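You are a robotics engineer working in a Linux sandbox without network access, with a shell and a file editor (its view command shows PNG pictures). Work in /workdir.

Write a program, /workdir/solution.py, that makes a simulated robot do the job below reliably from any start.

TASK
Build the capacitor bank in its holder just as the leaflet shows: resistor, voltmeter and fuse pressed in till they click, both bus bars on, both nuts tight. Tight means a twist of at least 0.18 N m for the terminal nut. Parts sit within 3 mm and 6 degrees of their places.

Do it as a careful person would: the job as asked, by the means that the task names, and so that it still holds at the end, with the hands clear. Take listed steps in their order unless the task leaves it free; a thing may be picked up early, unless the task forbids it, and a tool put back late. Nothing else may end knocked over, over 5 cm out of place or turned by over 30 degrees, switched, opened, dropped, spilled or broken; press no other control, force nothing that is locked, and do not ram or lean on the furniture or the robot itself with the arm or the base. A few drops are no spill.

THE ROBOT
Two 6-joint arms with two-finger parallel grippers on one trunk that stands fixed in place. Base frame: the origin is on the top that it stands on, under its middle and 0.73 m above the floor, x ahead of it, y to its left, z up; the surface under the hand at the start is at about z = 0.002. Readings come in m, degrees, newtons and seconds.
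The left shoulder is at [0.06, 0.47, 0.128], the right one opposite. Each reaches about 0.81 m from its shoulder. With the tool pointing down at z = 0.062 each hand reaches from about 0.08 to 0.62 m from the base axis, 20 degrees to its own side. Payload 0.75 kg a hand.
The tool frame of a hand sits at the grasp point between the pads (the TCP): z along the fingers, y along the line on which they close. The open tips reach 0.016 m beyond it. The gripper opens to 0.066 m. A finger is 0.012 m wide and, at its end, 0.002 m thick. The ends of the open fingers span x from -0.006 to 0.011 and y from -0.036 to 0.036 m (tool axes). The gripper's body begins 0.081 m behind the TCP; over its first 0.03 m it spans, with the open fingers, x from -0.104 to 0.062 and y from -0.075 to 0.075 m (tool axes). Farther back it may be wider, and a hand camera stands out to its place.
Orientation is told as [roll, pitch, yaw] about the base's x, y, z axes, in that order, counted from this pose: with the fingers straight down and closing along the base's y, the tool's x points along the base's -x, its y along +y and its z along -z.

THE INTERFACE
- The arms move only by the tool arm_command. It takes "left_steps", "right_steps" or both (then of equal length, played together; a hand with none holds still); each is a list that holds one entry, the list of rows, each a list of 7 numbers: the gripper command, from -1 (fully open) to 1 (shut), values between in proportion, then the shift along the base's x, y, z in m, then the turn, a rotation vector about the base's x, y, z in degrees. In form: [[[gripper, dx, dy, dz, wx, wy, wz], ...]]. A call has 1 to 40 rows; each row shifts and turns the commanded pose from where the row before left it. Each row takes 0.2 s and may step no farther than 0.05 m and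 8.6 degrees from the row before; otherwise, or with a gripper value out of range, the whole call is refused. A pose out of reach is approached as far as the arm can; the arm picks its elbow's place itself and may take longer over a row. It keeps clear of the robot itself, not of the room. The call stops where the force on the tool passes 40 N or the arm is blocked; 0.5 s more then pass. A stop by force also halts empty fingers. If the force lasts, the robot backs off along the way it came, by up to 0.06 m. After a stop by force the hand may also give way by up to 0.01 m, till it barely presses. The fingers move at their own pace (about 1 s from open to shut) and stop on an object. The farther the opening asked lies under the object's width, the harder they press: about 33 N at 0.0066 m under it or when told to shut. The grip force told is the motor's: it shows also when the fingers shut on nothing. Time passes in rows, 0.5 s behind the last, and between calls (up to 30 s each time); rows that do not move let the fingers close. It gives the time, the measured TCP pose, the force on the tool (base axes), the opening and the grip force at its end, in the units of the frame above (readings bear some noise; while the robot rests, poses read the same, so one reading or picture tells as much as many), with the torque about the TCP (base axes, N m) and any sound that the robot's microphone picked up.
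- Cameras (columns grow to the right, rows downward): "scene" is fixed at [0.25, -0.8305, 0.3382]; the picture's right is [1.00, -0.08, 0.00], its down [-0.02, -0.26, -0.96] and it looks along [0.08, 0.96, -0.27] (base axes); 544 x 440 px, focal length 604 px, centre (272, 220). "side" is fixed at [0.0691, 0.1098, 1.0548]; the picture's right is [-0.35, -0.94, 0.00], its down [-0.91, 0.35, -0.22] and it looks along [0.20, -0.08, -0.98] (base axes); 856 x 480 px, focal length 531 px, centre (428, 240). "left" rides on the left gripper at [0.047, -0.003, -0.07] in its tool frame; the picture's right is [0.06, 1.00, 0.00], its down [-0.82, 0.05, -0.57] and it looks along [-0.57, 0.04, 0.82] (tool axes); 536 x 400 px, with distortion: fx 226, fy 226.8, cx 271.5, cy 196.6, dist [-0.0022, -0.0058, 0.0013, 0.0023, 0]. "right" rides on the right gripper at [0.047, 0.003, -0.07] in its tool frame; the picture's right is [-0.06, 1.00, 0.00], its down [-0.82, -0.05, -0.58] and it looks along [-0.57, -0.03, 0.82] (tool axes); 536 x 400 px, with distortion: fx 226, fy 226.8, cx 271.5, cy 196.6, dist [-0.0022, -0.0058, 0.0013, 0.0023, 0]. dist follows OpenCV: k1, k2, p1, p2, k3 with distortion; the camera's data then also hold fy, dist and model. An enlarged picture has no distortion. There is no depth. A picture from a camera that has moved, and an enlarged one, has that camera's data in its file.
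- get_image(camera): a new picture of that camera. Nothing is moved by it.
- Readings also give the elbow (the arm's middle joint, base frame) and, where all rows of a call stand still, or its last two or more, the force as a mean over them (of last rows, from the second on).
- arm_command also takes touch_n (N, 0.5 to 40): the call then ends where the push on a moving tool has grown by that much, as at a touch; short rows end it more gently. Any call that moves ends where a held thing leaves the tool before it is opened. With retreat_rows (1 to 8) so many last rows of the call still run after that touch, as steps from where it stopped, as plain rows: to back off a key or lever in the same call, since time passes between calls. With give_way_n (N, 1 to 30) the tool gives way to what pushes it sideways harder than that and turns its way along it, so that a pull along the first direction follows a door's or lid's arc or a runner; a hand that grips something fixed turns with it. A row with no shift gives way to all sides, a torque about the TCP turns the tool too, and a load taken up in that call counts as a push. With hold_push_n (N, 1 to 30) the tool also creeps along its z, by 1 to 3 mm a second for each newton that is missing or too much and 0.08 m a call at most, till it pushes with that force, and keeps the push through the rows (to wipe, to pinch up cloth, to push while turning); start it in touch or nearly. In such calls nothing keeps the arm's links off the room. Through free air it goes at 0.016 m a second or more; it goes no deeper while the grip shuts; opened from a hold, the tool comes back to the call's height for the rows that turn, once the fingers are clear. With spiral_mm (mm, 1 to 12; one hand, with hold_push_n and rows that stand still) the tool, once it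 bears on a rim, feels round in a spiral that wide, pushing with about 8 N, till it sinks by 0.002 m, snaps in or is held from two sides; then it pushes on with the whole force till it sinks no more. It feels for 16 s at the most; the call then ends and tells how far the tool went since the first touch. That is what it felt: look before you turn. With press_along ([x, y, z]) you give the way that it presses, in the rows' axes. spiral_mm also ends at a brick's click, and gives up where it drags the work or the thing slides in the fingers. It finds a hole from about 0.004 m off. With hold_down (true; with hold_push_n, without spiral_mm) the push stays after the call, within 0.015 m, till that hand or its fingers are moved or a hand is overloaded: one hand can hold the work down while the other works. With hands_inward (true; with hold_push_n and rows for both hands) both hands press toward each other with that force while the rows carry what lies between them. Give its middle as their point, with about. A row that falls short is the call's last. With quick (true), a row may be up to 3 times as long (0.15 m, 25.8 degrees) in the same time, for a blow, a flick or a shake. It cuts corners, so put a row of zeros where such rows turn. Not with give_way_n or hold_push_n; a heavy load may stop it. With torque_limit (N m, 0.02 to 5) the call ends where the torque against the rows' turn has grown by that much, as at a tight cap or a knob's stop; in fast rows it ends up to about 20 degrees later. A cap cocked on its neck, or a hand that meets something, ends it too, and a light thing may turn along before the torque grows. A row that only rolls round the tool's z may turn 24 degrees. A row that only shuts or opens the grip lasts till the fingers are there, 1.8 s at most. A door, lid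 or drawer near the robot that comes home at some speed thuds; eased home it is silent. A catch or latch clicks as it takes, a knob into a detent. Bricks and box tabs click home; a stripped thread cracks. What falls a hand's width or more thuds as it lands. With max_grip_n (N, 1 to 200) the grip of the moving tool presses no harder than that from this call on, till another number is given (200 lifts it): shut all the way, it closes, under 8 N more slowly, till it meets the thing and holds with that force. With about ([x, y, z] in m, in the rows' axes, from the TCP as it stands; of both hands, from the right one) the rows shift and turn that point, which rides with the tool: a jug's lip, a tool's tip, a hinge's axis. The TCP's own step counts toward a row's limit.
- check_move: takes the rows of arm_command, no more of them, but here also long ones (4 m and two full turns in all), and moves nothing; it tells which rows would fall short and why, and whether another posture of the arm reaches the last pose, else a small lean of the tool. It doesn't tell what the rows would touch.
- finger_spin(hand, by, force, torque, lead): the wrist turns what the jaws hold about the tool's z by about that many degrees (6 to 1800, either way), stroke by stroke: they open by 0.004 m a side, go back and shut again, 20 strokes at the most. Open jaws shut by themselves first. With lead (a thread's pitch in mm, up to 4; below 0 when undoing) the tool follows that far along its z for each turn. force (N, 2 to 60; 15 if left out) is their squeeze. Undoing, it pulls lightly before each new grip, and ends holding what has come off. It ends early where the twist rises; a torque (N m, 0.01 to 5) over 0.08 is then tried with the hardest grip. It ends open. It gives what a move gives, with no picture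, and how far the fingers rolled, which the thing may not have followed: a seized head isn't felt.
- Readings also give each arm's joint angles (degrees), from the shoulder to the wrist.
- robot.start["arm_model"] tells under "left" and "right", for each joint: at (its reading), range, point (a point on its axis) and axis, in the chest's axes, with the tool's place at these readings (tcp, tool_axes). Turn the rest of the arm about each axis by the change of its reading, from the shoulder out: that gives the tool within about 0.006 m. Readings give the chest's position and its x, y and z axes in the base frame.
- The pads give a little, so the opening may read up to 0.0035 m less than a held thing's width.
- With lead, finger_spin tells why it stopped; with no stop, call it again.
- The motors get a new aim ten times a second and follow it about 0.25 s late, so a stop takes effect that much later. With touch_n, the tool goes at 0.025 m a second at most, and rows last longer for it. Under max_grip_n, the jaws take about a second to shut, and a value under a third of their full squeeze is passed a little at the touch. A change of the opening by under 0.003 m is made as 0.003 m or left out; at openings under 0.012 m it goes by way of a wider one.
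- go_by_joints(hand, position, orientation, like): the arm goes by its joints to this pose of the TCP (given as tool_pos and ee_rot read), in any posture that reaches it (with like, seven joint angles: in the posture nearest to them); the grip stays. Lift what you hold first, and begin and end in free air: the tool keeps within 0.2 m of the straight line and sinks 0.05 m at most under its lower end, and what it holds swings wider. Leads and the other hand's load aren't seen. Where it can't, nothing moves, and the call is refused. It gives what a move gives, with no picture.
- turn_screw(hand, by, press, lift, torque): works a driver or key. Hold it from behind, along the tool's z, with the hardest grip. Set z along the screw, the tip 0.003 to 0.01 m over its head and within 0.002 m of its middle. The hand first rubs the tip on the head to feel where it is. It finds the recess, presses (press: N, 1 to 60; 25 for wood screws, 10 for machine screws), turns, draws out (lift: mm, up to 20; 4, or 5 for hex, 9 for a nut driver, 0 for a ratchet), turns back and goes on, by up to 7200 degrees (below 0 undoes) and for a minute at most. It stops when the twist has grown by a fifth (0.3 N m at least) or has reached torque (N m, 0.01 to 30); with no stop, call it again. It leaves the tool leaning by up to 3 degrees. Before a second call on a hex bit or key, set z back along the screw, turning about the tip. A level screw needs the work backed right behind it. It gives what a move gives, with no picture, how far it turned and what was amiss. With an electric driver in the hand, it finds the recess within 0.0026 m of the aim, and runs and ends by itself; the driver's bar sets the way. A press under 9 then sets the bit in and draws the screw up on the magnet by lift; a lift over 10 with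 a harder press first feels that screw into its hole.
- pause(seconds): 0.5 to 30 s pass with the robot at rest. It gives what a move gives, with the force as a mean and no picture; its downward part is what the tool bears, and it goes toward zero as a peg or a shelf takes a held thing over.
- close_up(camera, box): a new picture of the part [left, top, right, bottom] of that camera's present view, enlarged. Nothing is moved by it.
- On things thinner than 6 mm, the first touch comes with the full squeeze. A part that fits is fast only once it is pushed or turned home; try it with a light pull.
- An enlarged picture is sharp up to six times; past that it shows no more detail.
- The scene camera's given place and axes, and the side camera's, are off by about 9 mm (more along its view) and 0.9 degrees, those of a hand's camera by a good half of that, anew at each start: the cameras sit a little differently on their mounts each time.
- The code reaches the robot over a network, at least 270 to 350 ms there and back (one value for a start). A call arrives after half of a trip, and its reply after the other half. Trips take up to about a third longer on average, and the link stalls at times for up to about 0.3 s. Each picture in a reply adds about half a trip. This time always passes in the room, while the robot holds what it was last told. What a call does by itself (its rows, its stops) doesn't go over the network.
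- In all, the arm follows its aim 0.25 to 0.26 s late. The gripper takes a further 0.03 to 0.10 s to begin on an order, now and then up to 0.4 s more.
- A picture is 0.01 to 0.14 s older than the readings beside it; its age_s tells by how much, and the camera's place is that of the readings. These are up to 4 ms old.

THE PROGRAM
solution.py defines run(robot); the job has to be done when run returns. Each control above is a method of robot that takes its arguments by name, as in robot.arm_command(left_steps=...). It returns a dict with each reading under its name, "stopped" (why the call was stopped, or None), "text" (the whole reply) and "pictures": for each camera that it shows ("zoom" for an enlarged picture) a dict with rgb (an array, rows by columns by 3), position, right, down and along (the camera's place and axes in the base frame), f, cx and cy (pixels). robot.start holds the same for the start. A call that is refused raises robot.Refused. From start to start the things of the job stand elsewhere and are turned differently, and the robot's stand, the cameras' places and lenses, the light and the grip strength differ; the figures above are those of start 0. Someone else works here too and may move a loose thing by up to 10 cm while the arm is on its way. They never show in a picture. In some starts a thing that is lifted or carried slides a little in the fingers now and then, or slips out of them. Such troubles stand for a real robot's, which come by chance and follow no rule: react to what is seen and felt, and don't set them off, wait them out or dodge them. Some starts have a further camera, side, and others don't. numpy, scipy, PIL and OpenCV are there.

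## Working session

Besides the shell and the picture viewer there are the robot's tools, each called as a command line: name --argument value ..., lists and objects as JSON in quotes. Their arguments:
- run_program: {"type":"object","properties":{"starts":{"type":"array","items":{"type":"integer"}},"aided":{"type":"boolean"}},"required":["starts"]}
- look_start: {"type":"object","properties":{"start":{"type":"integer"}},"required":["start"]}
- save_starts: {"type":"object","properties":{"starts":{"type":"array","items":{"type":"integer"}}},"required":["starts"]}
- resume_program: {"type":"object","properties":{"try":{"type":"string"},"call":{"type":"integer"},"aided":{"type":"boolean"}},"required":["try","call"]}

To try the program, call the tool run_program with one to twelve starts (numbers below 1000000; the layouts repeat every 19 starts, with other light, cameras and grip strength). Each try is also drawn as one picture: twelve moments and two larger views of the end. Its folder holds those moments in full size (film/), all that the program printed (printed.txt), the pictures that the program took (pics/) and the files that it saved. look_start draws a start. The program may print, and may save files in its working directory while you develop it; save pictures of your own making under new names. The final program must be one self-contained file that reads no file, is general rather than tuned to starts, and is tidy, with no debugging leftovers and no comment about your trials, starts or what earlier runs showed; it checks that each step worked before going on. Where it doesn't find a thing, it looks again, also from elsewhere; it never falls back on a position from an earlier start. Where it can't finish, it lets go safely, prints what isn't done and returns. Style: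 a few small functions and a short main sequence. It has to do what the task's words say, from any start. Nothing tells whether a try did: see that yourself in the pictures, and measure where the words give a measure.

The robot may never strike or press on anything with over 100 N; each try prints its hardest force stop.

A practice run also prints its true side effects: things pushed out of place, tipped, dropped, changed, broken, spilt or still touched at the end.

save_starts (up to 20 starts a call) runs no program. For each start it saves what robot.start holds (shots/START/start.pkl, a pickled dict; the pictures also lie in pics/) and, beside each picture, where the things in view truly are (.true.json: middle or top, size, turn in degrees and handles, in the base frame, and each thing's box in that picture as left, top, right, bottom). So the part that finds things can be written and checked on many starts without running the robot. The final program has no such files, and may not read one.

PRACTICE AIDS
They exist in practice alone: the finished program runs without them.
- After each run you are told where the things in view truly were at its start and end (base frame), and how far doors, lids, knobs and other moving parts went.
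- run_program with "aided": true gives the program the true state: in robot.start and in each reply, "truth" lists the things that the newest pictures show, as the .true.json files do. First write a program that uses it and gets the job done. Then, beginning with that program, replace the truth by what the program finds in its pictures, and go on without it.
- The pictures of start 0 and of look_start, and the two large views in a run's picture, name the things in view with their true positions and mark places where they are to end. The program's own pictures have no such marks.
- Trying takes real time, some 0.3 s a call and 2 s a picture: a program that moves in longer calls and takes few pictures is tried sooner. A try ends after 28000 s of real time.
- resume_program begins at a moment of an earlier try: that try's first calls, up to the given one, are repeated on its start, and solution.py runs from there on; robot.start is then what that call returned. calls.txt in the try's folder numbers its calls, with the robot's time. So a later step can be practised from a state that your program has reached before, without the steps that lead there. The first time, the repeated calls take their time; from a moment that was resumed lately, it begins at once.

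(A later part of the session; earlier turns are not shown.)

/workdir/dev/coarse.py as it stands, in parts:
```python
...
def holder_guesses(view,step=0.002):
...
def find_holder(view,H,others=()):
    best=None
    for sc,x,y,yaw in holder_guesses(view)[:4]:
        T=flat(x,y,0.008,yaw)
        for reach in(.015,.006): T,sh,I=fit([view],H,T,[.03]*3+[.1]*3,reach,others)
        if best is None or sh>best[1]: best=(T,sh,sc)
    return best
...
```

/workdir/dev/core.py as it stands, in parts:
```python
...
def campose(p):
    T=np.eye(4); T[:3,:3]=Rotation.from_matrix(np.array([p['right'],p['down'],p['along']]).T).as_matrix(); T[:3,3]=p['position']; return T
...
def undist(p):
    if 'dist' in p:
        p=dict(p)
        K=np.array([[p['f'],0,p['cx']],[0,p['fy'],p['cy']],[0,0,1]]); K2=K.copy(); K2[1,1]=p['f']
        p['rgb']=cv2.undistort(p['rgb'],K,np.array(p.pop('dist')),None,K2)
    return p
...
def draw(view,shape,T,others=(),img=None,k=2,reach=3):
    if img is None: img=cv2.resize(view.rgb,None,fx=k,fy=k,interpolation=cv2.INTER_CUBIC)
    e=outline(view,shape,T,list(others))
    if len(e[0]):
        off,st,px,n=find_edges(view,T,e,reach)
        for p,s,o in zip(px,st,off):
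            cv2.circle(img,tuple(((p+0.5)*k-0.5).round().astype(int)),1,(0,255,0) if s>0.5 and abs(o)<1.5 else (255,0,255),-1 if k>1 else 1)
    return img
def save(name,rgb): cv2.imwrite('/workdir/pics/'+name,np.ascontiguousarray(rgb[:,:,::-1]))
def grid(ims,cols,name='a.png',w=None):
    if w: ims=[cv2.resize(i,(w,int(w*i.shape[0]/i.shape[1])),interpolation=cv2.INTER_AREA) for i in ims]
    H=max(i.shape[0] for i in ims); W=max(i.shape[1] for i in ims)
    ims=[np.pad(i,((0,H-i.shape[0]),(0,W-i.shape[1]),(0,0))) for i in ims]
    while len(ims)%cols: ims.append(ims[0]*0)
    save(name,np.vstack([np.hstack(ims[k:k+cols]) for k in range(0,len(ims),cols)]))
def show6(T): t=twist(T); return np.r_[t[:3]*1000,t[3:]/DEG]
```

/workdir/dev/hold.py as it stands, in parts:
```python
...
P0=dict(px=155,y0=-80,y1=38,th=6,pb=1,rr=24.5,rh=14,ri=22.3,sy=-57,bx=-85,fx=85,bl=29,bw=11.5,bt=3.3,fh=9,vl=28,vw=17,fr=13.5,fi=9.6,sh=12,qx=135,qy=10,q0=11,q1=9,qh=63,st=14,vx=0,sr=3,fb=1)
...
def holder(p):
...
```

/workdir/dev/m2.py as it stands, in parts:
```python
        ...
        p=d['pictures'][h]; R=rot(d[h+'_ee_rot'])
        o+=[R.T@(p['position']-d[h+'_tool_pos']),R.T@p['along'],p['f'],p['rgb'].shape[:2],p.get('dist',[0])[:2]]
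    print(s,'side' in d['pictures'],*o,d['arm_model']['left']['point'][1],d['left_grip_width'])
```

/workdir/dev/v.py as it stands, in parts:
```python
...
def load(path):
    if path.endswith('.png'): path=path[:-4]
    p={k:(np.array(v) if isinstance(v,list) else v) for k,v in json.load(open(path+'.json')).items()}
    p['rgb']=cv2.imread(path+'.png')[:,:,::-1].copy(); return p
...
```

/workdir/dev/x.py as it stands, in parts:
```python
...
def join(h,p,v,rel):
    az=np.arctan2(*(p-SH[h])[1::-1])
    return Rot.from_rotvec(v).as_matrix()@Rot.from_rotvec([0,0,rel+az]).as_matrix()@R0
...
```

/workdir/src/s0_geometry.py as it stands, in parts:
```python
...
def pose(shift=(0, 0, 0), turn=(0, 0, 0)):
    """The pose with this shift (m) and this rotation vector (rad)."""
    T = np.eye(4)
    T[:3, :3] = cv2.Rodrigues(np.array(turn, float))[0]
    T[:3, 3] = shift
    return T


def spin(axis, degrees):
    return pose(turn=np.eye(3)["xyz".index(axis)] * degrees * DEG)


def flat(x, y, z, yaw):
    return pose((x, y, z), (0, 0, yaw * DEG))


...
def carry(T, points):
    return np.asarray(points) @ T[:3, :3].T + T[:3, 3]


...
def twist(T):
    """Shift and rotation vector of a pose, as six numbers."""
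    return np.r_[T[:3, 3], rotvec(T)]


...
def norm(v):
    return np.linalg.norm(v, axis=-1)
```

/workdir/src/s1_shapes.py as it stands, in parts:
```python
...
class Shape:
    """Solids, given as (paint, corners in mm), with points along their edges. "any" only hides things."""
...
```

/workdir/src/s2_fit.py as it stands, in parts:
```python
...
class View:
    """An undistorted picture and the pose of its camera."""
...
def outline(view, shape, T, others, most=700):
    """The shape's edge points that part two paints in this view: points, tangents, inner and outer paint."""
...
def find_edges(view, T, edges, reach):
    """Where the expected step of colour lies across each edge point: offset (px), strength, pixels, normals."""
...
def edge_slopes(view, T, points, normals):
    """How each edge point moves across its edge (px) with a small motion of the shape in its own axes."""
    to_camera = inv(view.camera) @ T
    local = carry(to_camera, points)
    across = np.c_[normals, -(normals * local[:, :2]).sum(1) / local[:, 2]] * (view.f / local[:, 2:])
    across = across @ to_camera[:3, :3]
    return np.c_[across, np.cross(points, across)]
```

run_program --starts '[2,8,11]' --aided true

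```text
start 2: the program ran to its end; ended at 474 s after 236 calls; force stops 0; side effects: none; picture: runs/007_start2/film.png
truly, at the start (base frame, m): can capacitor middle [0.113, 0.009, 0.035], turned 173.0 degrees; can capacitor middle [0.157, 0.135, 0.035], turned -119.0 degrees; can capacitor middle [0.559, 0.282, 0.035], turned 47.0 degrees; can capacitor middle [0.355, 0.266, 0.037], turned -54.0 degrees; red bus bar middle [0.174, -0.162, 0.015], turned 107.0 degrees; black bus bar middle [0.231, 0.166, 0.016], turned 98.0 degrees; terminal nut middle [0.317, -0.163, 0.011], turned -119.0 degrees; terminal nut middle [0.428, -0.141, 0.011], turned 155.0 degrees; voltmeter middle [0.353, -0.259, 0.014], turned 171.0 degrees; bleed resistor middle [0.472, 0.084, 0.01], turned 120.0 degrees; fuse cartridge middle [0.402, -0.194, 0.011], turned 176.0 degrees; leaflet middle [0.625, 0.009, 0.133], turned -91.0 degrees; brass spacer middle [0.265, -0.37, 0.015], turned -90.0 degrees; thrust collar middle [0.335, -0.37, 0.007], turned -90.0 degrees; thumb nut middle [0.405, -0.37, 0.011], turned -90.0 degrees; green stator coil middle [0.265, -0.435, 0.013], turned 110.0 degrees
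truly, at the end (base frame, m): can capacitor middle [0.113, 0.009, 0.035], turned 173.0 degrees; can capacitor middle [0.157, 0.135, 0.035], turned -119.0 degrees; can capacitor middle [0.559, 0.282, 0.035], turned 47.0 degrees; can capacitor middle [0.355, 0.266, 0.037], turned -54.0 degrees; red bus bar middle [0.174, -0.162, 0.015], turned 107.0 degrees; black bus bar middle [0.231, 0.166, 0.016], turned 98.0 degrees; terminal nut middle [0.317, -0.163, 0.011], turned -119.0 degrees; terminal nut middle [0.428, -0.141, 0.011], turned 155.0 degrees; voltmeter middle [0.353, -0.259, 0.014], turned 171.0 degrees; bleed resistor middle [0.472, 0.084, 0.01], turned 120.0 degrees; fuse cartridge middle [0.402, -0.194, 0.011], turned 176.0 degrees; brass spacer middle [0.265, -0.37, 0.015], turned -90.0 degrees; thrust collar middle [0.335, -0.37, 0.007], turned -90.0 degrees; thumb nut middle [0.405, -0.37, 0.011], turned -90.0 degrees; green stator coil middle [0.335, -0.435, 0.013], turned -40.0 degrees; green stator coil middle [0.265, -0.435, 0.013], turned 110.0 degrees

start 8: the program ran to its end; ended at 522 s after 236 calls; force stops 0; side effects: none; picture: runs/007_start8/film.png
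truly, at the start (base frame, m): can capacitor middle [0.456, 0.079, 0.037], turned 174.0 degrees; can capacitor middle [0.237, 0.186, 0.037], turned 55.0 degrees; can capacitor middle [0.414, 0.263, 0.037], turned 119.0 degrees; can capacitor middle [0.469, 0.189, 0.037], turned 0.0 degrees; red bus bar middle [0.155, -0.025, 0.014], turned -91.0 degrees; black bus bar middle [0.128, 0.243, 0.014], turned -95.0 degrees; terminal nut middle [0.216, -0.083, 0.011], turned 178.0 degrees; terminal nut middle [0.381, -0.268, 0.01], turned 114.0 degrees; voltmeter middle [0.481, -0.046, 0.014], turned -66.0 degrees; bleed resistor middle [0.215, 0.03, 0.01], turned 100.0 degrees; fuse cartridge middle [0.401, -0.158, 0.011], turned -106.0 degrees; brass spacer middle [0.265, -0.32, 0.015], turned -90.0 degrees; thrust collar middle [0.335, -0.32, 0.007], turned -90.0 degrees; thumb nut middle [0.405, -0.32, 0.011], turned -90.0 degrees; leaflet middle [0.625, 0.067, 0.133], turned -89.0 degrees; green stator coil middle [0.335, -0.385, 0.013], turned -40.0 degrees
truly, at the end (base frame, m): can capacitor middle [0.456, 0.079, 0.037], turned 174.0 degrees; can capacitor middle [0.237, 0.186, 0.037], turned 55.0 degrees; can capacitor middle [0.414, 0.263, 0.037], turned 119.0 degrees; can capacitor middle [0.469, 0.189, 0.037], turned 0.0 degrees; red bus bar middle [0.155, -0.025, 0.014], turned -91.0 degrees; black bus bar middle [0.128, 0.243, 0.014], turned -95.0 degrees; terminal nut middle [0.216, -0.083, 0.011], turned 178.0 degrees; terminal nut middle [0.381, -0.268, 0.01], turned 114.0 degrees; voltmeter middle [0.481, -0.046, 0.014], turned -66.0 degrees; bleed resistor middle [0.215, 0.03, 0.01], turned 100.0 degrees; fuse cartridge middle [0.401, -0.158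, 0.011], turned -106.0 degrees; thrust collar middle [0.335, -0.32, 0.007], turned -90.0 degrees; green stator coil middle [0.335, -0.385, 0.013], turned -40.0 degrees; brass spacer middle [0.265, -0.32, 0.015], turned -90.0 degrees; thumb nut middle [0.405, -0.32, 0.011], turned -90.0 degrees; yellow stator coil middle [0.405, -0.385, 0.013], turned 60.0 degrees

start 11: the program ran to its end; ended at 500 s after 236 calls; force stops 0; side effects: none; picture: runs/007_start11/film.png
truly, at the start (base frame, m): can capacitor middle [0.333, 0.255, 0.037], turned -84.0 degrees; can capacitor middle [0.443, 0.181, 0.037], turned 138.0 degrees; can capacitor middle [0.092, 0.095, 0.035], turned 114.0 degrees; can capacitor middle [0.367, 0.169, 0.037], turned -119.0 degrees; red bus bar middle [0.155, -0.083, 0.015], turned -113.0 degrees; black bus bar middle [0.256, 0.064, 0.016], turned 91.0 degrees; terminal nut middle [0.179, -0.271, 0.009], turned -5.0 degrees; terminal nut middle [0.448, -0.035, 0.011], turned 15.0 degrees; voltmeter middle [0.371, -0.252, 0.014], turned -126.0 degrees; bleed resistor middle [0.489, -0.29, 0.01], turned -91.0 degrees; fuse cartridge middle [0.247, -0.16, 0.011], turned 67.0 degrees; thrust collar middle [0.335, -0.42, 0.007], turned -90.0 degrees; thumb nut middle [0.405, -0.42, 0.011], turned -90.0 degrees; brass spacer middle [0.265, -0.42, 0.015], turned -90.0 degrees; leaflet middle [0.623, 0.017, 0.133], turned -89.0 degrees; green stator coil middle [0.335, -0.485, 0.013], turned -40.0 degrees
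truly, at the end (base frame, m): can capacitor middle [0.333, 0.255, 0.037], turned -84.0 degrees; can capacitor middle [0.443, 0.181, 0.037], turned 138.0 degrees; can capacitor middle [0.092, 0.095, 0.035], turned 114.0 degrees; can capacitor middle [0.367, 0.169, 0.037], turned -119.0 degrees; red bus bar middle [0.155, -0.083, 0.015], turned -113.0 degrees; black bus bar middle [0.256, 0.064, 0.016], turned 91.0 degrees; terminal nut middle [0.179, -0.271, 0.009], turned -5.0 degrees; terminal nut middle [0.448, -0.035, 0.011], turned 15.0 degrees; voltmeter middle [0.371, -0.252, 0.014], turned -126.0 degrees; bleed resistor middle [0.489, -0.29, 0.01], turned -91.0 degrees; fuse cartridge middle [0.247, -0.16, 0.011], turned 67.0 degrees; thrust collar middle [0.335, -0.42, 0.007], turned -90.0 degrees; brass spacer middle [0.265, -0.42, 0.015], turned -90.0 degrees; thumb nut middle [0.405, -0.42, 0.011], turned -90.0 degrees; green stator coil middle [0.335, -0.485, 0.013], turned -40.0 degrees; yellow stator coil middle [0.405, -0.485, 0.013], turned 60.0 degrees
```

```bash
cd /workdir; ls runs; ls -la runs/006*/log.pkl runs/007*/log.pkl runs/008*/log.pkl
```

```text
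002_start1
003_start4
004_start4
005_start4
007_start11
007_start2
007_start8
-rw-r--r-- 1 agent agent 79977998 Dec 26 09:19 runs/007_start11/log.pkl
-rw-r--r-- 1 agent agent 79972372 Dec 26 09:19 runs/007_start2/log.pkl
-rw-r--r-- 1 agent agent 79987181 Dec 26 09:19 runs/007_start8/log.pklls: cannot access 'runs/006*/log.pkl': No such file or directory
ls: cannot access 'runs/008*/log.pkl': No such file or directory
```

```bash
cd /workdir/dev; cat > data.py <<'E'
from core import *
def samples(run):
    start,log=pickle.load(open(f'/workdir/runs/{run}/log.pkl','rb'))
    out=[];last=None;cmd={};part=None;prevq={}
    for n,k,r in log:
        if n=='cmd': cmd[k]=r
        elif n=='part': part=k
        elif n=='close_up':
            h=k['camera']
            if h in('left','right'):
                out.append(dict(h=h,pic=r['pictures']['zoom'],r=last,cmd=cmd.get(h),part=part)); part=None
        elif r is not None and 't' in r: last=r
    return start,out
if __name__=='__main__':
    st,S=samples('007_start2')
    ims=[]
    for h in('left','right'):
        ss=[s for s in S if s['h']==h][:8]
        print([s['r'][h+'_grip_width'] for s in ss])
        if h=='left':
            for i in(0,2,4,6):
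                im=(255*(ss[i]['pic']['rgb']/255)**0.5).astype(np.uint8); ims.append(cv2.resize(im,None,fx=1.5,fy=1.5))
    grid(ims,2)
E
python3 data.py
```

```text
[0.0, 0.0, 0.033, 0.033, 0.0489, 0.0489, 0.066, 0.066]
[0.0, 0.0, 0.033, 0.033, 0.0489, 0.0489, 0.066, 0.066]
```

View /workdir/pics/a.png

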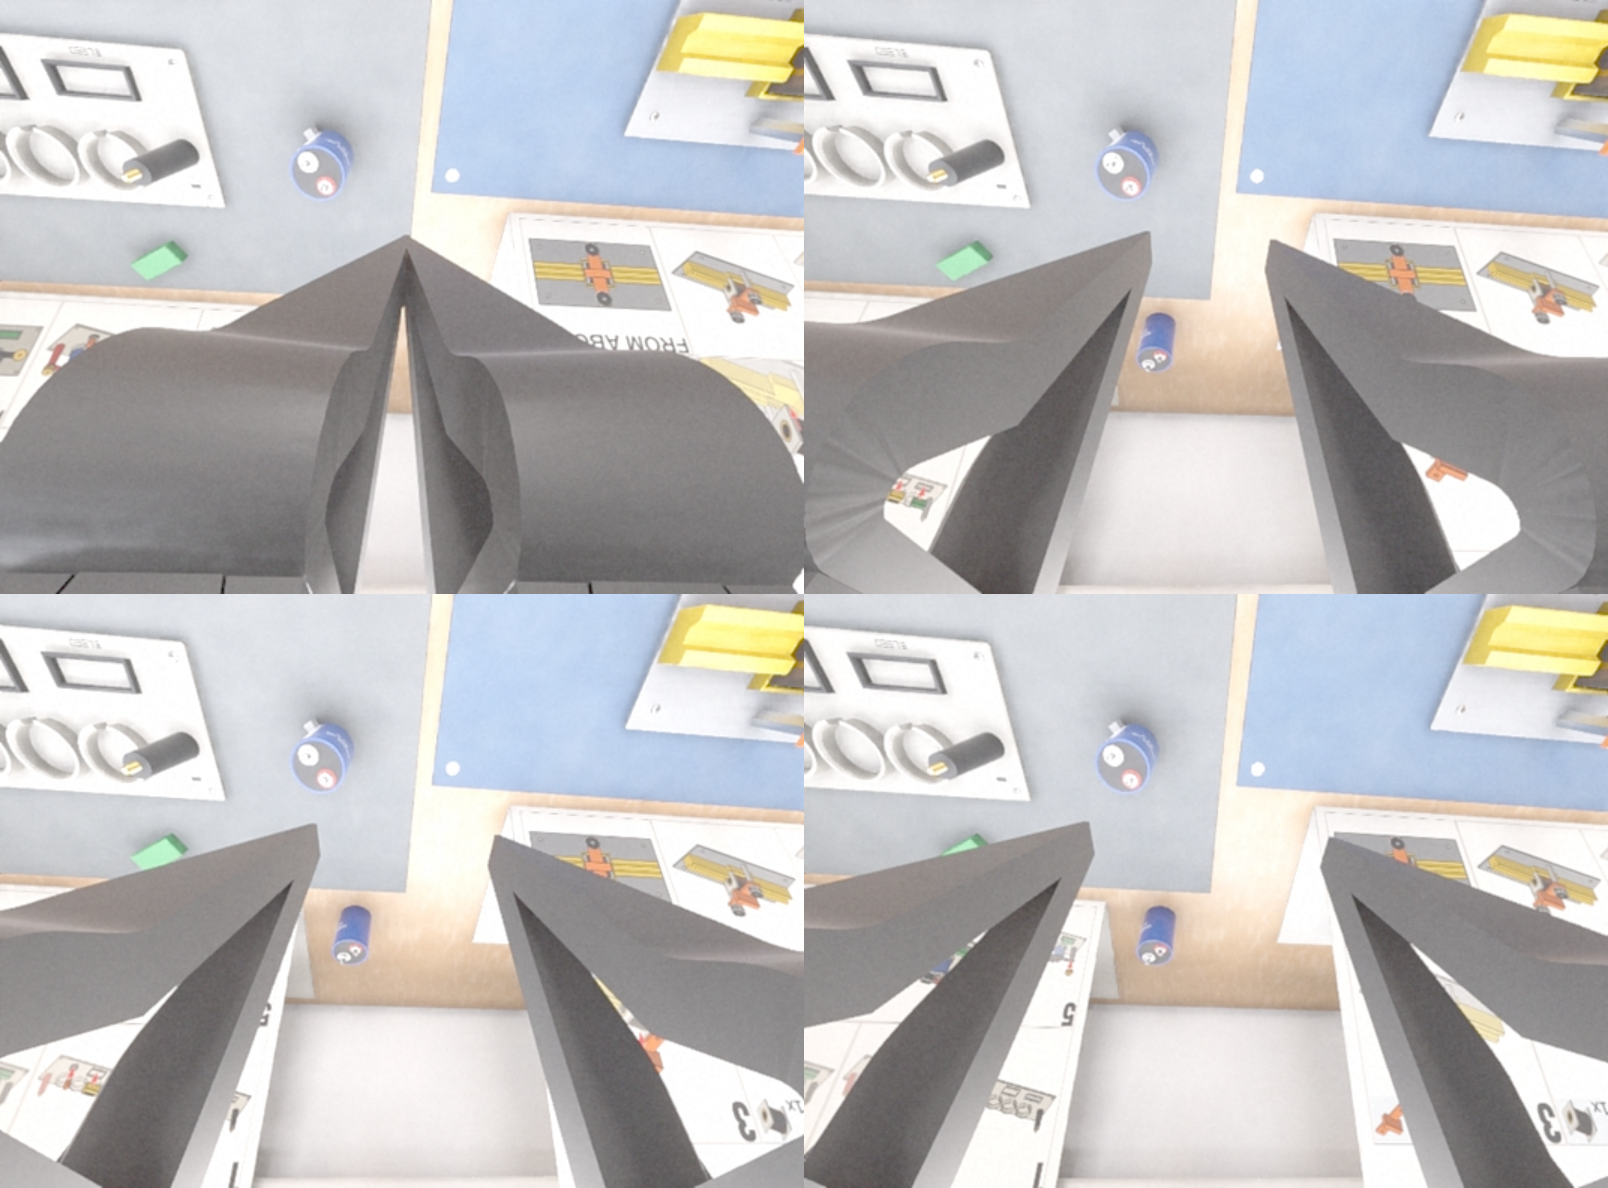

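```bash
cd /workdir/dev; cat > calib.py <<'E'
from core import *
from scipy.spatial import cKDTree
def anchors(shape,solids,pts):
    """for edge points: (solid, a, b, t) in the builder's corner arrays"""
    _,idx=cKDTree(shape.edges[:,:3]).query(pts); out=[]
    for p,i in zip(pts,idx):
        s=int(shape.edges[i,12]); d=shape.edges[i,3:6]; C=solids[s][1]*MM-p
        al=C@d; off=norm(C-al[:,None]*d); on=off<1e-6
        a=np.where(on&(al<0),al,-9).argmax(); b=np.where(on&(al>0),al,9).argmin()
        out.append((s,a,b,-al[a]/(al[b]-al[a])))
    return out
def calibrate(build,P,free,obs,poses,spread,spacing=1.5,reaches=(8,6,4,3,3,3),sig=3,priors=None,verbose=True):
    """obs: (view, pose index, build args, others)"""
    P=dict(P); P00=dict(P); poses=list(poses); priors=list(poses) if priors is None else priors
    m=len(free); n=m+6*len(poses)
    for reach in reaches:
        A=np.zeros((n,n)); g=np.zeros(n); cache={}; shares=[]; ms=[]
        for view,k,args,others in obs:
            if args not in cache:
                S=build(P,*args); dS=[[ (c2-c)/0.01 for (_,c),(_,c2) in zip(S,build({**P,f:P[f]+0.01},*args))] for f in free]
                cache[args]=(S,Shape(S,spacing),[np.stack([d[i] for d in dS],-1) for i in range(len(S))])
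            S,shape,dS=cache[args]; T=poses[k]
            e=outline(view,shape,T,list(others))
            if not len(e[0]): shares.append(0); continue
            off,st,px,nr=find_edges(view,T,e,reach)
            w=st/(1+(off/(0.35*reach))**2)**2/4
            J6=edge_slopes(view,T,e[0],nr)
            dP=np.array([(1-t)*dS[s][a]+t*dS[s][b] for s,a,b,t in anchors(shape,S,e[0])])*MM
            J=np.c_[np.einsum('nk,nkm->nm',J6[:,:3],dP),J6]; ix=np.r_[np.arange(m),m+6*k+np.arange(6)]
            A[np.ix_(ix,ix)]+=J.T@(w[:,None]*J); g[ix]+=J.T@(w*off)
            shares.append((st*(abs(off)<1.5)).mean()); ms.append(abs(off[st>.5]))
        for i,f in enumerate(free): A[i,i]+=1/sig**2; g[i]-=(P[f]-P00[f])/sig**2
        for k,T in enumerate(poses):
            ix=m+6*k+np.arange(6); A[ix,ix]+=1/np.square(spread); g[ix]-=twist(inv(priors[k])@T)/np.square(spread)
        x=np.linalg.solve(A,g)
        for i,f in enumerate(free): P[f]+=x[i]
        poses=[T@pose(x[m+6*k:m+6*k+3],x[m+6*k+3:m+6*k+6]) for k,T in enumerate(poses)]
    sd=np.sqrt(np.diag(np.linalg.inv(A)))
    if verbose:
        print('share %.2f median miss %.2f'%(np.mean(shares),np.median(np.concatenate(ms))))
        print(', '.join(f'{f}={P[f]:.2f}({sd[i]:.2f})' for i,f in enumerate(free)))
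    return P,poses,shares
DOWN=np.diag([-1.,1,-1,1])
def readpose(r,h):
    T=np.eye(4); T[:3,:3]=Rotation.from_euler('xyz',r[h+'_ee_rot'],degrees=True).as_matrix()@DOWN[:3,:3]; T[:3,3]=r[h+'_tool_pos']; return T
E
cat > fing.py <<'E'
from calib import *
from data import samples
F0=dict(xa=-6,xb=6,t=2,zt=16,xc=-22,xd=22,g=1.5,w=22,g0=0)
def finger(p,width):
    S=[]
    for s in(-1,1):
        S.append(('finger',np.array([(x,s*(width/2+y),p['zt']) for x in(p['xa'],p['xb']) for y in(p['g0'],p['t'])]+[(x,s*(width/2+y),-35) for x in(p['xc'],p['xd']) for y in(p['g'],p['w'])],float)))
        S.append(('any',np.array([(x,s*(width/2+y),z) for x,z in((26,-33),(32,-45),(32,-62),(-32,-62),(-26,-33)) for y in(0,32)],float)))
    return S
if __name__=='__main__':
    obs=[];poses=[]
    for run in('007_start2','007_start8','007_start11'):
        st,S=samples(run)
        for h in('left','right'):
            ss=[s for s in S if s['h']==h][:8]
            for s in ss[2:]:
                v=View(s['pic'],inv(readpose(s['r'],h))@campose(s['pic']))
                obs.append((v,len(poses),(round(s['r'][h+'_grip_width']*1000,1),),()))
            poses.append(np.eye(4))
    n0=len(obs)
    for s in range(39):
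        st=pickle.load(open(f'/workdir/shots/{s}/start.pkl','rb'))
        for h in('left','right'):
            p=undist(st['pictures'][h]); obs.append((View(p,inv(readpose(st,h))@campose(p)),len(poses),(66.,),())); poses.append(np.eye(4))
    pri=list(poses)
    P,poses,sh=calibrate(finger,F0,['xc','xd','w'],obs,poses,[.003]*3+[.008]*3,reaches=(40,30,20,20,12,12,8),priors=pri,sig=10)
    P,poses,sh=calibrate(finger,P,['xa','xb','t','xc','xd','g','w','g0'],obs,poses,[.003]*3+[.008]*3,reaches=(12,8,6,4,3,3,3),priors=pri)
    X=np.array([show6(T) for T in poses]); print(X[:6]); print(X.mean(0),X.std(0)); print(np.round(sh,1))
    grid([draw(o[0],Shape(finger(P,*o[2])),poses[o[1]],k=1) for o in obs[:6]],3)
E
python3 fing.py
```

```text
share 0.71 median miss 0.82
xc=-15.46(0.08), xd=16.56(0.27), w=21.15(0.83)
share 0.90 median miss 0.18
xa=-1.20(0.33), xb=8.61(0.33), t=1.89(0.19), xc=-18.93(0.44), xd=19.00(0.42), g=4.80(0.14), w=23.74(0.90), g0=0.02(0.05)
[[ 1.3   0.36 -3.74  0.25 -0.08  0.51]
 [-3.95 -0.41  5.1  -0.35 -0.17 -0.04]
 [-6.9  -1.79  5.51  0.18  0.08 -0.09]
 [-2.01  5.43  3.29 -0.73  0.3   0.25]
 [-2.13 -2.12  7.87  0.34 -0.06  0.09]
 [ 4.18  2.1  -0.29 -0.59  0.31 -0.07]]
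[ 0.08  0.93 -0.14 -0.03  0.    0.02] [3.51 2.79 4.7  0.2  0.12 0.29]
[1.  0.4 1.  1.  1.  1.  1.  1.  1.  0.8 0.9 0.9 1.  0.9 1.  1.  1.  0.9 1.  1.  1.  1.  0.9 1.  1.  1.  0.9 0.9 1.  1.  1.  1.  1.  0.8 1.  1.  0.6 0.9 1.  1.  1.  1.
 1.  1.  1.  1.  0.7 0.5 1.  0.9 0.7 0.7 0.9 0.8 0.9 0.8 1.  1.  1.  1.  0.9 0.5 1.  1.  0.9 0.7 1.  1.  0.5 0.7 0.9 0.9 1.  1.  0.3 0.4 1.  0.6 1.  1.  1.  0.4 1.  1.
 1.  1.  0.4 0.9 0.9 0.9 1.  0.9 0.9 0.4 1.  1.  0.8 0.8 0.9 1.  1.  1.  1.  1.  0.3 1.  1.  1.  1.  1.  1.  1.  1.  1. ]
```

View /workdir/pics/a.png

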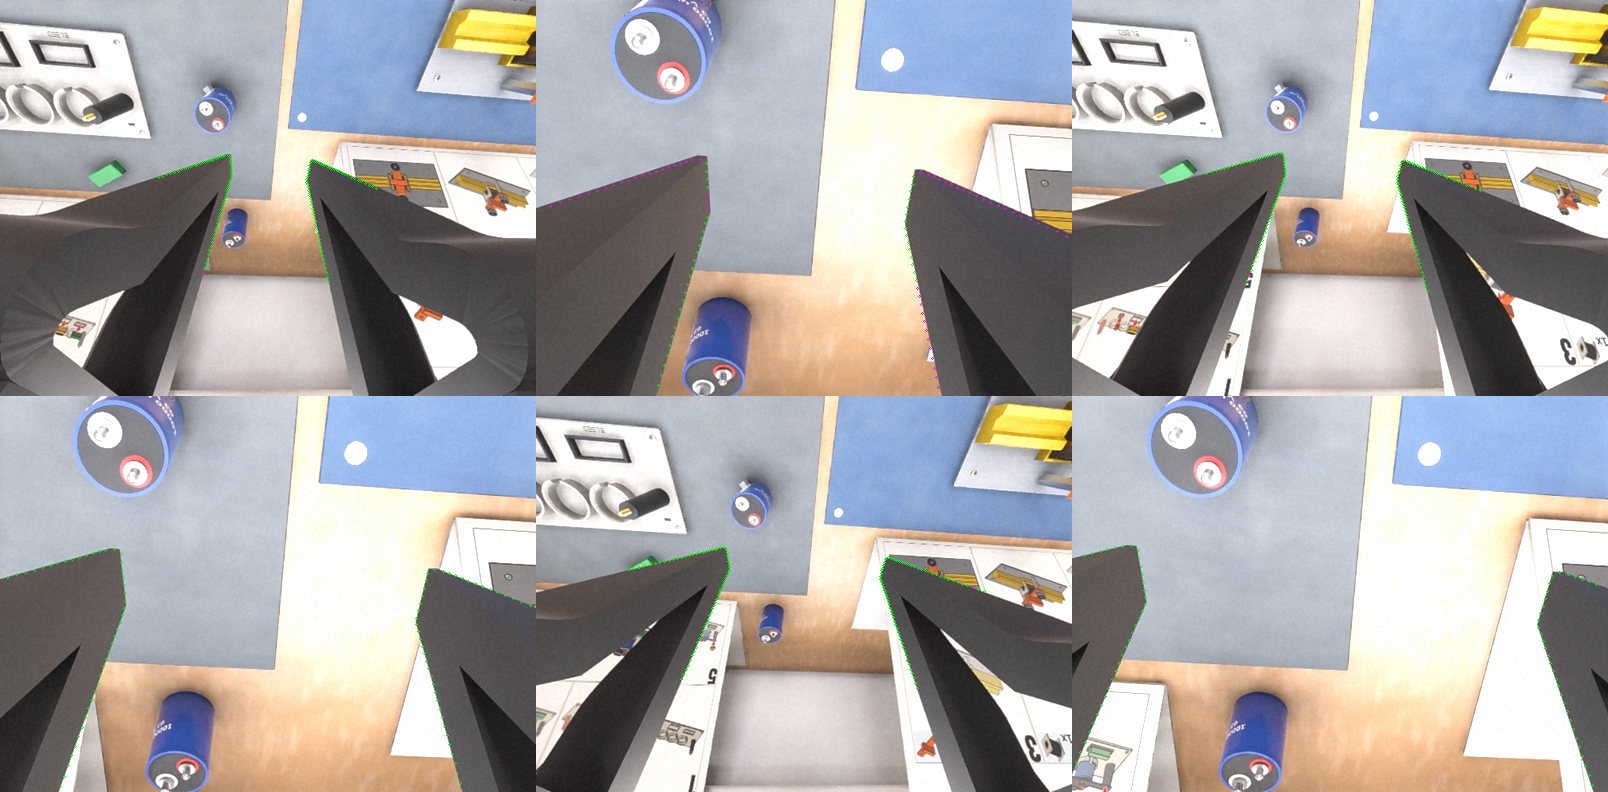

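```bash
cd /workdir/dev; cat > hcal.py <<'E'
from calib import *
from data import samples
from fing import finger
from coarse import holder,P0,holder_guesses,find_holder
FP=dict(xa=-1.2,xb=8.6,t=1.9,zt=16,xc=-18.9,xd=19,g=4.8,w=23.7,g0=0)
def fingers(w,grow=0):
    if not grow: return Shape(finger(FP,w))
    p=dict(FP,xa=-1.2-grow,xb=8.6+grow,t=1.9+grow,zt=16+grow,g0=-grow/2,g=4.8-grow,xc=-19-grow,xd=19+grow,w=24+grow)
    S=[('any',c) for _,c in finger(p,w)]
    S+=[('any',np.array([(x,s*(w/2+y),z) for x,z in((-19,-35),(-30,-70),(20,-70),(19,-35)) for y in(4,32)],float)) for s in(-1,1)]
    return Shape(S)
if __name__=='__main__':
    H=Shape(holder(P0),2); F66=fingers(66,1); out=[]
    for run in('007_start2','007_start8','007_start11'):
        st,S=samples(run)
        p=st['pictures']['side']; H0=find_holder(View(p,campose(p)),H)[0]; H0=flat(.37,H0[1,3],.008,-90)
        for h in('left','right'):
            ss=[s for s in S if s['h']==h]
            vs=[View(s['pic'],inv(readpose(s['r'],h))@campose(s['pic'])) for s in ss[6:8]]
            Tf=np.eye(4)
            for reach in(.012,.004): Tf,sh,_=fit(vs,fingers(66),Tf,[.004]*3+[.008]*3,reach,prior=np.eye(4))
            mount=inv(Tf)@vs[0].camera
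            print(run,h,show6(Tf),sh)
            shs=[]
            for s in ss[8:]:
                s.update(run=run,mount=mount,H0=H0,told=vs[0].camera)
                if s['part'] is None:
                    tool=readpose(s['r'],h); v=View(s['pic'],tool@mount); oth=[(F66,tool)]
                    best=(None,0)
                    for T in [flat(x,y,.008,yaw) for sc,x,y,yaw in holder_guesses(v)[:2]]+[pose(tool[:3,3])@spin('z',a)@pose(-tool[:3,3])@H0 for a in(-5,0,5)]:
                        for reach in(.02,.008): T,sh,I=fit([v],H,T,[.03]*3+[.1]*3,reach,oth)
                        if sh>best[1] and norm(T[:3,3]-H0[:3,3])<.06: best=(T,sh)
                    s['H'],s['share']=best; shs.append(best[1])
                out.append(s)
            print(np.round(shs,1))
    pickle.dump(out,open('hcal.pkl','wb'))
E
time python3 hcal.py; cat > hcal2.py <<'E'
from hcal import *
S=pickle.load(open('hcal.pkl','rb')); F66=fingers(66,1)
S=[s for s in S if s['part'] is None and s['share']>.5][::2]
obs=[];poses=[]
for s in S:
    tool=readpose(s['r'],s['h']); obs.append((View(s['pic'],tool@s['mount']),len(poses),(),[(F66,tool)])); poses.append(s['H'])
P,poses,sh=calibrate(holder,P0,[k for k in P0 if k not in('pb','fb')],obs,poses,[.03]*3+[.1]*3,2,reaches=(5,4,3,3,3))
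pickle.dump(P,open('P.pkl','wb'))
grid([draw(o[0],Shape(holder(P),2),poses[o[1]],o[3],k=1.5) for o in obs[3::30][:4]],2)
E
time python3 hcal2.py
```

```text
007_start2 left [ 1.21  0.18 -3.83  0.02  0.08  0.23] 0.9896373152732849
[0.8 0.6 0.7 0.6 0.6 0.7 0.8 0.7 0.7 0.7 0.7 0.7 0.8 0.8 0.7 0.8 0.7 0.7 0.7 0.7 0.7 0.7 0.8 0.8 0.8 0.7 0.7 0.7 0.7 0.7 0.6 0.6 0.7 0.6 0.6 0.6 0.7 0.7]
007_start2 right [-4.11 -0.4   4.84 -0.28  0.11  0.17] 0.990338146686554
[0.8 0.8 0.7 0.8 0.8 0.8 0.7 0.8 0.9 0.7 0.8 0.7 0.8 0.6 0.6 0.7 0.7 0.7 0.8 0.9 0.7 0.7 0.7 0.8 0.7 0.7 0.7 0.7 0.7 0.7 0.9 1.  0.8 0.8 0.8 0.7 0.8 0.8]
007_start8 left [-3.05  0.66 -2.99 -0.06  0.01 -0.01] 0.6560171246528625
[0.7 0.7 0.7 0.7 0.7 0.7 0.8 0.7 0.8 0.7 0.7 0.7 0.7 0.8 0.7 0.7 0.7 0.7 0.7 0.7 0.7 0.7 0.7 0.7 0.8 0.7 0.7 0.7 0.7 0.7 0.7 0.9 0.7 0.8 0.4 0.7 0.8 0.8]
007_start8 right [-1.96  5.52  3.25 -0.44  0.16  0.48] 0.9104577898979187
[0.7 0.7 0.7 0.7 0.7 0.7 0.6 0.8 0.8 0.7 0.7 0.7 0.7 0.8 0.9 0.7 0.7 0.7 0.7 0.6 0.7 0.7 0.8 0.8 0.7 0.6 0.7 0.7 0.7 0.7 0.7 0.7 0.8 0.7 0.7 0.7 0.8 0.8]
007_start11 left [-2.1  -2.14  7.75  0.28  0.12  0.01] 0.980384886264801
[0.9 0.7 0.8 0.7 0.7 0.7 0.8 0.8 0.8 0.7 0.7 0.7 0.8 0.8 0.7 0.8 0.8 0.8 0.7 0.8 0.8 0.8 0.8 0.8 0.7 0.8 0.7 0.8 0.9 0.8 0.8 0.8 0.7 0.9 0.8 0.9 0.8 0.7]
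007_start11 right [ 4.2   2.21 -0.59 -0.31  0.21  0.2 ] 0.9363446831703186
[0.8 0.8 0.8 0.8 0.8 0.8 0.7 0.8 0.7 0.7 0.7 0.7 0.8 0.8 0.8 0.8 0.8 0.8 0.8 0.7 0.7 0.7 0.7 0.7 0.7 0.8 0.7 0.8 0.7 0.7 0.7 0.7 0.7 0.8 0.8 0.8 0.8 0.8]
share 0.88 median miss 0.16
px=154.95(0.06), y0=-81.95(0.04), y1=38.16(0.04), th=5.00(0.35), rr=24.73(0.01), rh=13.99(0.06), ri=21.61(0.02), sy=-58.02(0.03), bx=-85.05(0.04), fx=85.11(0.06), bl=28.63(0.04), bw=11.14(0.02), bt=3.24(0.03), fh=6.69(0.09), vl=27.63(0.03), vw=16.66(0.02), fr=12.79(0.04), fi=9.60(3.00), sh=11.83(0.30), qx=135.10(0.05), qy=10.06(0.04), q0=10.49(0.03), q1=8.81(0.03), qh=63.34(0.13), st=11.71(0.20), vx=0.03(0.03), sr=3.25(0.04)
real	1m48.323s
user	1m50.023s
sys	0m1.139s

real	0m15.681s
user	0m19.013s
sys	0m0.183s
```

View /workdir/pics/a.png

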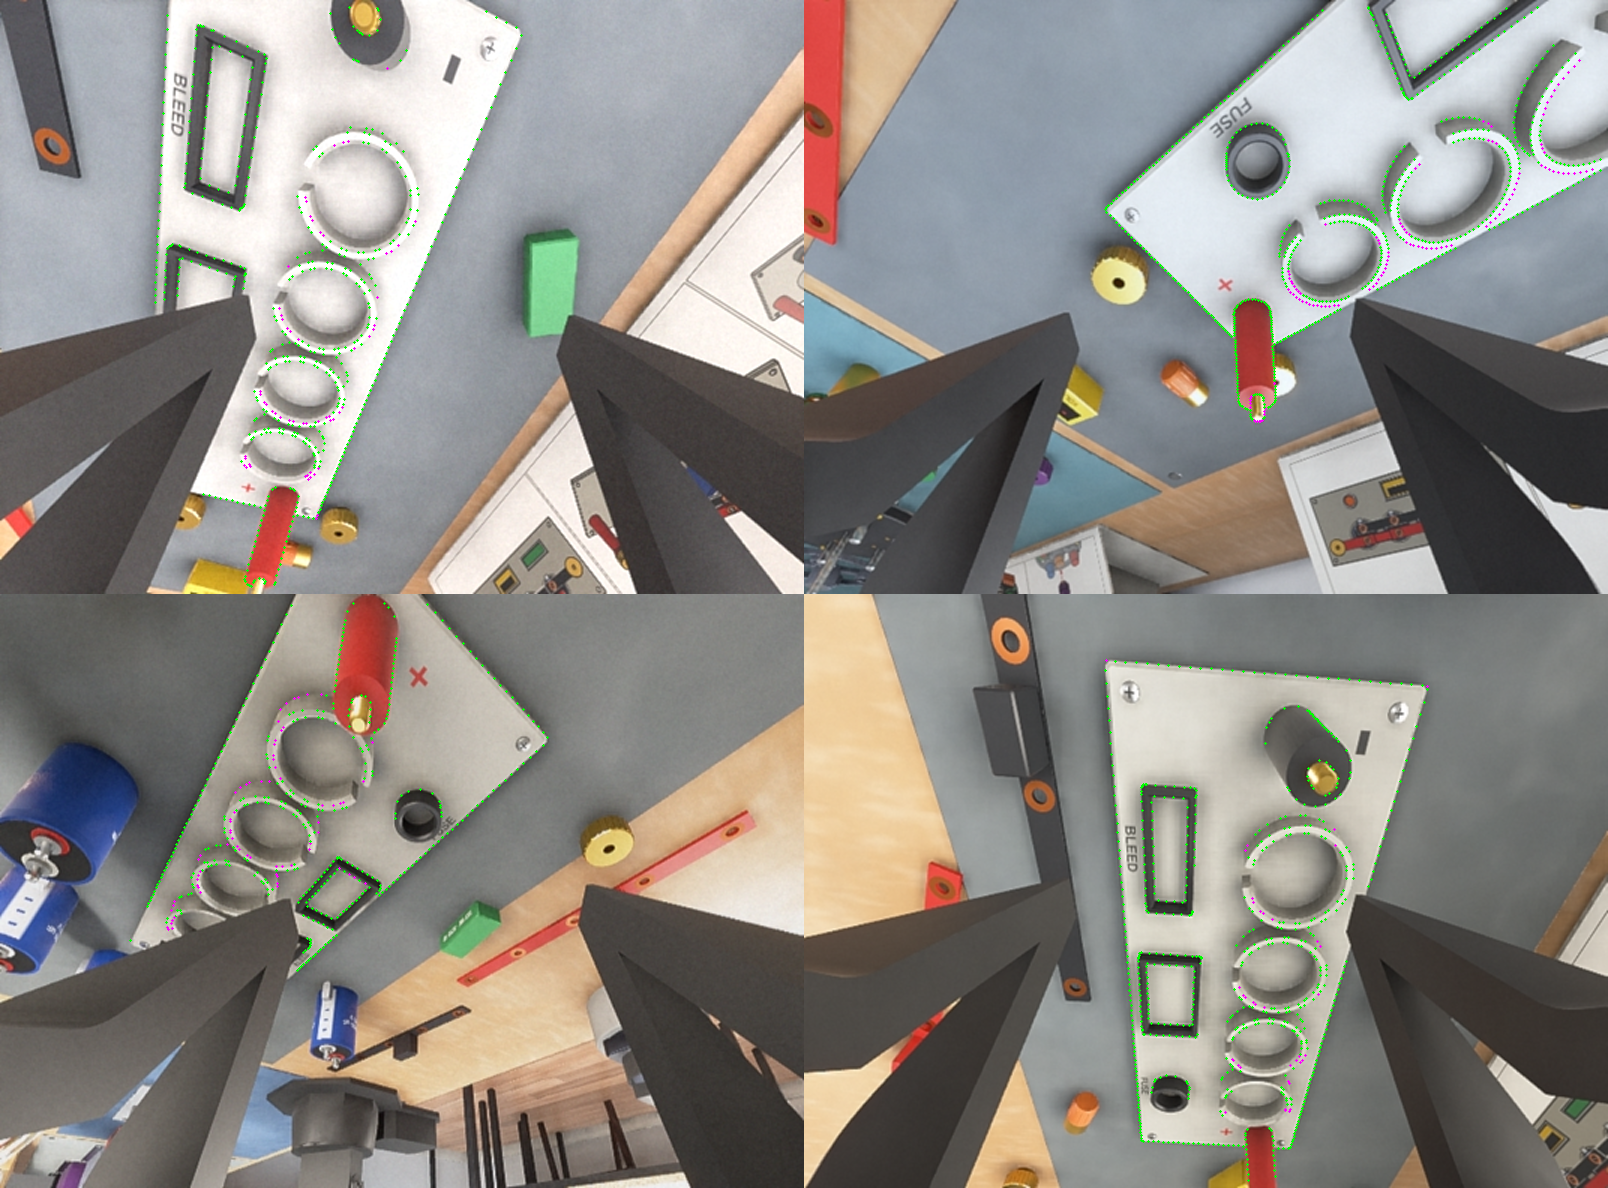

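```bash
cd /workdir/dev; cat > kin0.py <<'E'
from hcal import *
S=pickle.load(open('hcal.pkl','rb')); F66=fingers(66,1)
P=pickle.load(open('P.pkl','rb')); H=Shape(holder(P),2)
out=[]
for s in S:
    if s['part'] is not None: continue
    tool=campose(s['pic'])@inv(s['told']); v=View(s['pic'],tool@s['mount'])
    T,sh,I=fit([v],H,s['H'],[.03]*3+[.1]*3,.004,[(F66,tool)])
    out.append(dict(run=s['run'],h=s['h'],tool=tool,cam_in_H=inv(T)@v.camera,share=sh,I=I,cmd=s['cmd'],r=s['r'],mount=s['mount'],H0=s['H0']))
pickle.dump(out,open('kin.pkl','wb'))
E
python3 kin0.py; cat > kinlib.py <<'E'
from core import *
SH={'left':np.array([.06,.47,.128]),'right':np.array([.06,-.47,.128])}
LINKS=[((0,0,0),2),((0,0,0),1),((.06,0,.3),1),((0,0,.3),2),((0,0,0),1),((0,0,.1997),2)]
def frames(h,q):
    T=pose(SH[h]); F=[]
    for (sh,ax),a in zip(LINKS,q):
        T=T@pose(sh,np.eye(3)[ax]*a); F.append(T)
    return F
def fk(h,q): return frames(h,q)[-1]
def ik(h,T):
    w=T[:3,3]-.1997*T[:3,2]-SH[h]; a=np.arctan2(w[1],w[0]); r=np.hypot(w[0],w[1]); d=norm(w); u=np.hypot(.06,.3); o=np.arctan2(.06,.3)
    bend=np.arccos(np.clip((d*d-u*u-.09)/(2*u*.3),-1,1))
    b=np.arctan2(r,w[2])-np.arctan2(.3*np.sin(bend),u+.3*np.cos(bend))-o; c=bend+o
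    R=(pose(turn=(0,0,a))@pose(turn=(0,b+c,0)))[:3,:3].T@T[:3,:3]
    return np.array([a,b,c,np.arctan2(R[1,2],R[0,2]),np.arccos(R[2,2]),np.arctan2(R[2,1],-R[2,0])])
def jac(h,q):
    F=frames(h,q); p=F[-1][:3,3]
    return np.array([np.r_[np.cross(T[:3,ax],p-T[:3,3]),T[:3,ax]] for T,(_,ax) in zip(F,LINKS)]).T
def grav(h,q):
    F=frames(h,q); hand=carry(F[5],(-.01,0,-.11))
    ms=[(.8,carry(F[1],(.02,0,.26)),1),(.7,carry(F[2],(0,0,.19)),2),(.75,hand,5)]
    return np.array([sum(m*9.81*np.cross(c-F[j][:3,3],[0,0,-1])@F[j][:3,LINKS[j][1]] for m,c,k in ms if k>=j) for j in range(6)])
def cmdT(c):
    T=np.eye(4); T[:3,:3]=c[1]; T[:3,3]=c[0]; return T
E
cat > kin1.py <<'E'
from kinlib import *
from scipy.optimize import least_squares
S=[s for s in pickle.load(open('kin.pkl','rb')) if s['share']>.7]
for s in S: s['q']=ik(s['h'],s['tool']); s['qc']=ik(s['h'],cmdT(s['cmd'])); s['g']=grav(s['h'],s['q'])
print(len(S),S[0]['q']/DEG,S[0]['r']['left_joint angles'])
W=np.r_[[1000]*3,[1/DEG*2]*3]
for run in('007_start2','007_start8','007_start11'):
    R=[s for s in S if s['run']==run]
    def res(x,raw=False):
        H=flat(x[0],x[1],.007,x[2]/DEG); o=[]
        for s in R:
            y=x[3+12*(s['h']=='right'):][:12]
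            o.append(twist(inv(fk(s['h'],s['q']+y[:6])@pose(y[6:9],y[9:12]))@H@s['cam_in_H']@inv(s['mount'])))
        if raw: return np.array(o)
        return np.r_[(np.array(o)*W).ravel(),x[3:]*np.tile(np.r_[[5]*6,[300]*3,[50]*3],2)]
    x=np.zeros(27); x[:3]=.37,R[0]['H0'][1,3],-np.pi/2
    x=least_squares(res,x,loss='soft_l1').x
    print(run,x[:2]*1000,x[2]/DEG); e=res(x,True)
    for k,h in enumerate(('left','right')):
        y=x[3+12*k:][:12]; print(' ',h,y[:6]/DEG,y[6:9]*1000,y[9:]/DEG)
        ix=[i for i,s in enumerate(R) if s['h']==h]
        print('    rms',e[ix].std(0)*np.r_[[1000]*3,[1/DEG]*3])
        H=flat(x[0],x[1],.007,x[2]/DEG)
        for i in ix:
            s=R[i]; s['dq']=(ik(h,H@s['cam_in_H']@inv(s['mount'])@inv(pose(y[6:9],y[9:12])))-s['q']-y[:6])/DEG
        D=np.array([R[i]['dq'] for i in ix]); print('    joint rms',D.std(0))
pickle.dump(S,open('kin1.pkl','wb'))
# plots
img=np.full((6*200,4*380,3),255,np.uint8)
cols={('007_start2','left'):(255,0,0),('007_start2','right'):(255,150,0),('007_start8','left'):(0,160,0),('007_start8','right'):(0,200,200),('007_start11','left'):(0,0,255),('007_start11','right'):(200,0,200)}
for j in range(6):
    Y=np.array([s['dq'][j] for s in S]); E=np.array([(s['qc']-s['q'])[j]/DEG for s in S]); G=np.array([s['g'][j] for s in S]); Q=np.array([s['q'][j]/DEG for s in S])
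    for k,(nm,X,YY) in enumerate((('dq/q',Q,Y),('dq/grav',G,Y),('dq/lag',E,Y),('lag/grav',G,E))):
        x0,x1=X.min(),X.max()+1e-6; y0,y1=np.percentile(YY,[.5,99.5])
        for s,a,b in zip(S,X,YY): cv2.circle(img,(int(k*380+10+360*(a-x0)/(x1-x0)),int(j*200+195-175*(b-y0)/(y1-y0))),2,cols[s['run'],s['h']],-1)
        cv2.putText(img,f'j{j} {nm} x {x0:.1f}..{x1:.1f} y {y0:.2f}..{y1:.2f}',(k*380+5,j*200+14),0,.45,(0,0,0),1); cv2.rectangle(img,(k*380,j*200),(k*380+379,j*200+199),(0,0,0))
save('a.png',img)
E
python3 kin1.py
```

```text
228 [-44.2   19.16  78.47 -11.13  73.34  47.56] [44.2, 19.7, 0.0, 77.6, 11.1, 73.7, -47.5]
007_start2 [374.6  10.7] -90.0644897423279
  left [-0.57  0.14  0.22  1.19 -1.63 -1.16] [-0.    1.23  1.46] [-0.01  0.15 -0.01]
    rms [0.31 0.24 0.33 0.09 0.12 0.07]
    joint rms [0.08 0.13 0.24 0.11 0.22 0.12]
  right [ 0.77  0.6  -0.61 -2.22 -0.35 -2.69] [-0.78  0.81  1.17] [-0.1   0.03 -0.03]
    rms [0.39 0.29 0.35 0.09 0.12 0.05]
    joint rms [0.08 0.14 0.26 0.11 0.22 0.09]
007_start8 [372.23  61.66] -89.56362451790109
  left [ 1.58 -0.25  0.32 -3.21  0.8   2.14] [ 3.24  3.53 -6.9 ] [0.2  0.1  0.02]
    rms [0.34 0.35 0.3  0.1  0.08 0.1 ]
    joint rms [0.06 0.15 0.24 0.07 0.19 0.13]
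  right [-0.2  -0.39  1.12  1.03 -1.56 -4.29] [-1.17  0.26  1.36] [ 0.13 -0.29 -0.04]
    rms [0.26 0.42 0.43 0.1  0.11 0.08]
    joint rms [0.07 0.16 0.3  0.1  0.25 0.13]
007_start11 [373.85 -45.69] -90.43751507849223
  left [-0.63  0.37 -0.23  0.02 -1.39 -2.42] [-1.15 -1.07  1.62] [ 0.17  0.02 -0.02]
    rms [0.2  0.23 0.2  0.11 0.08 0.06]
    joint rms [0.06 0.11 0.2  0.11 0.16 0.09]
  right [ 0.31  0.41  0.29 -2.61  0.12 -4.79] [-0.01 -0.5   0.7 ] [ 0.17 -0.31 -0.04]
    rms [0.43 0.25 0.5  0.11 0.16 0.07]
    joint rms [0.1  0.17 0.27 0.14 0.23 0.14]
```

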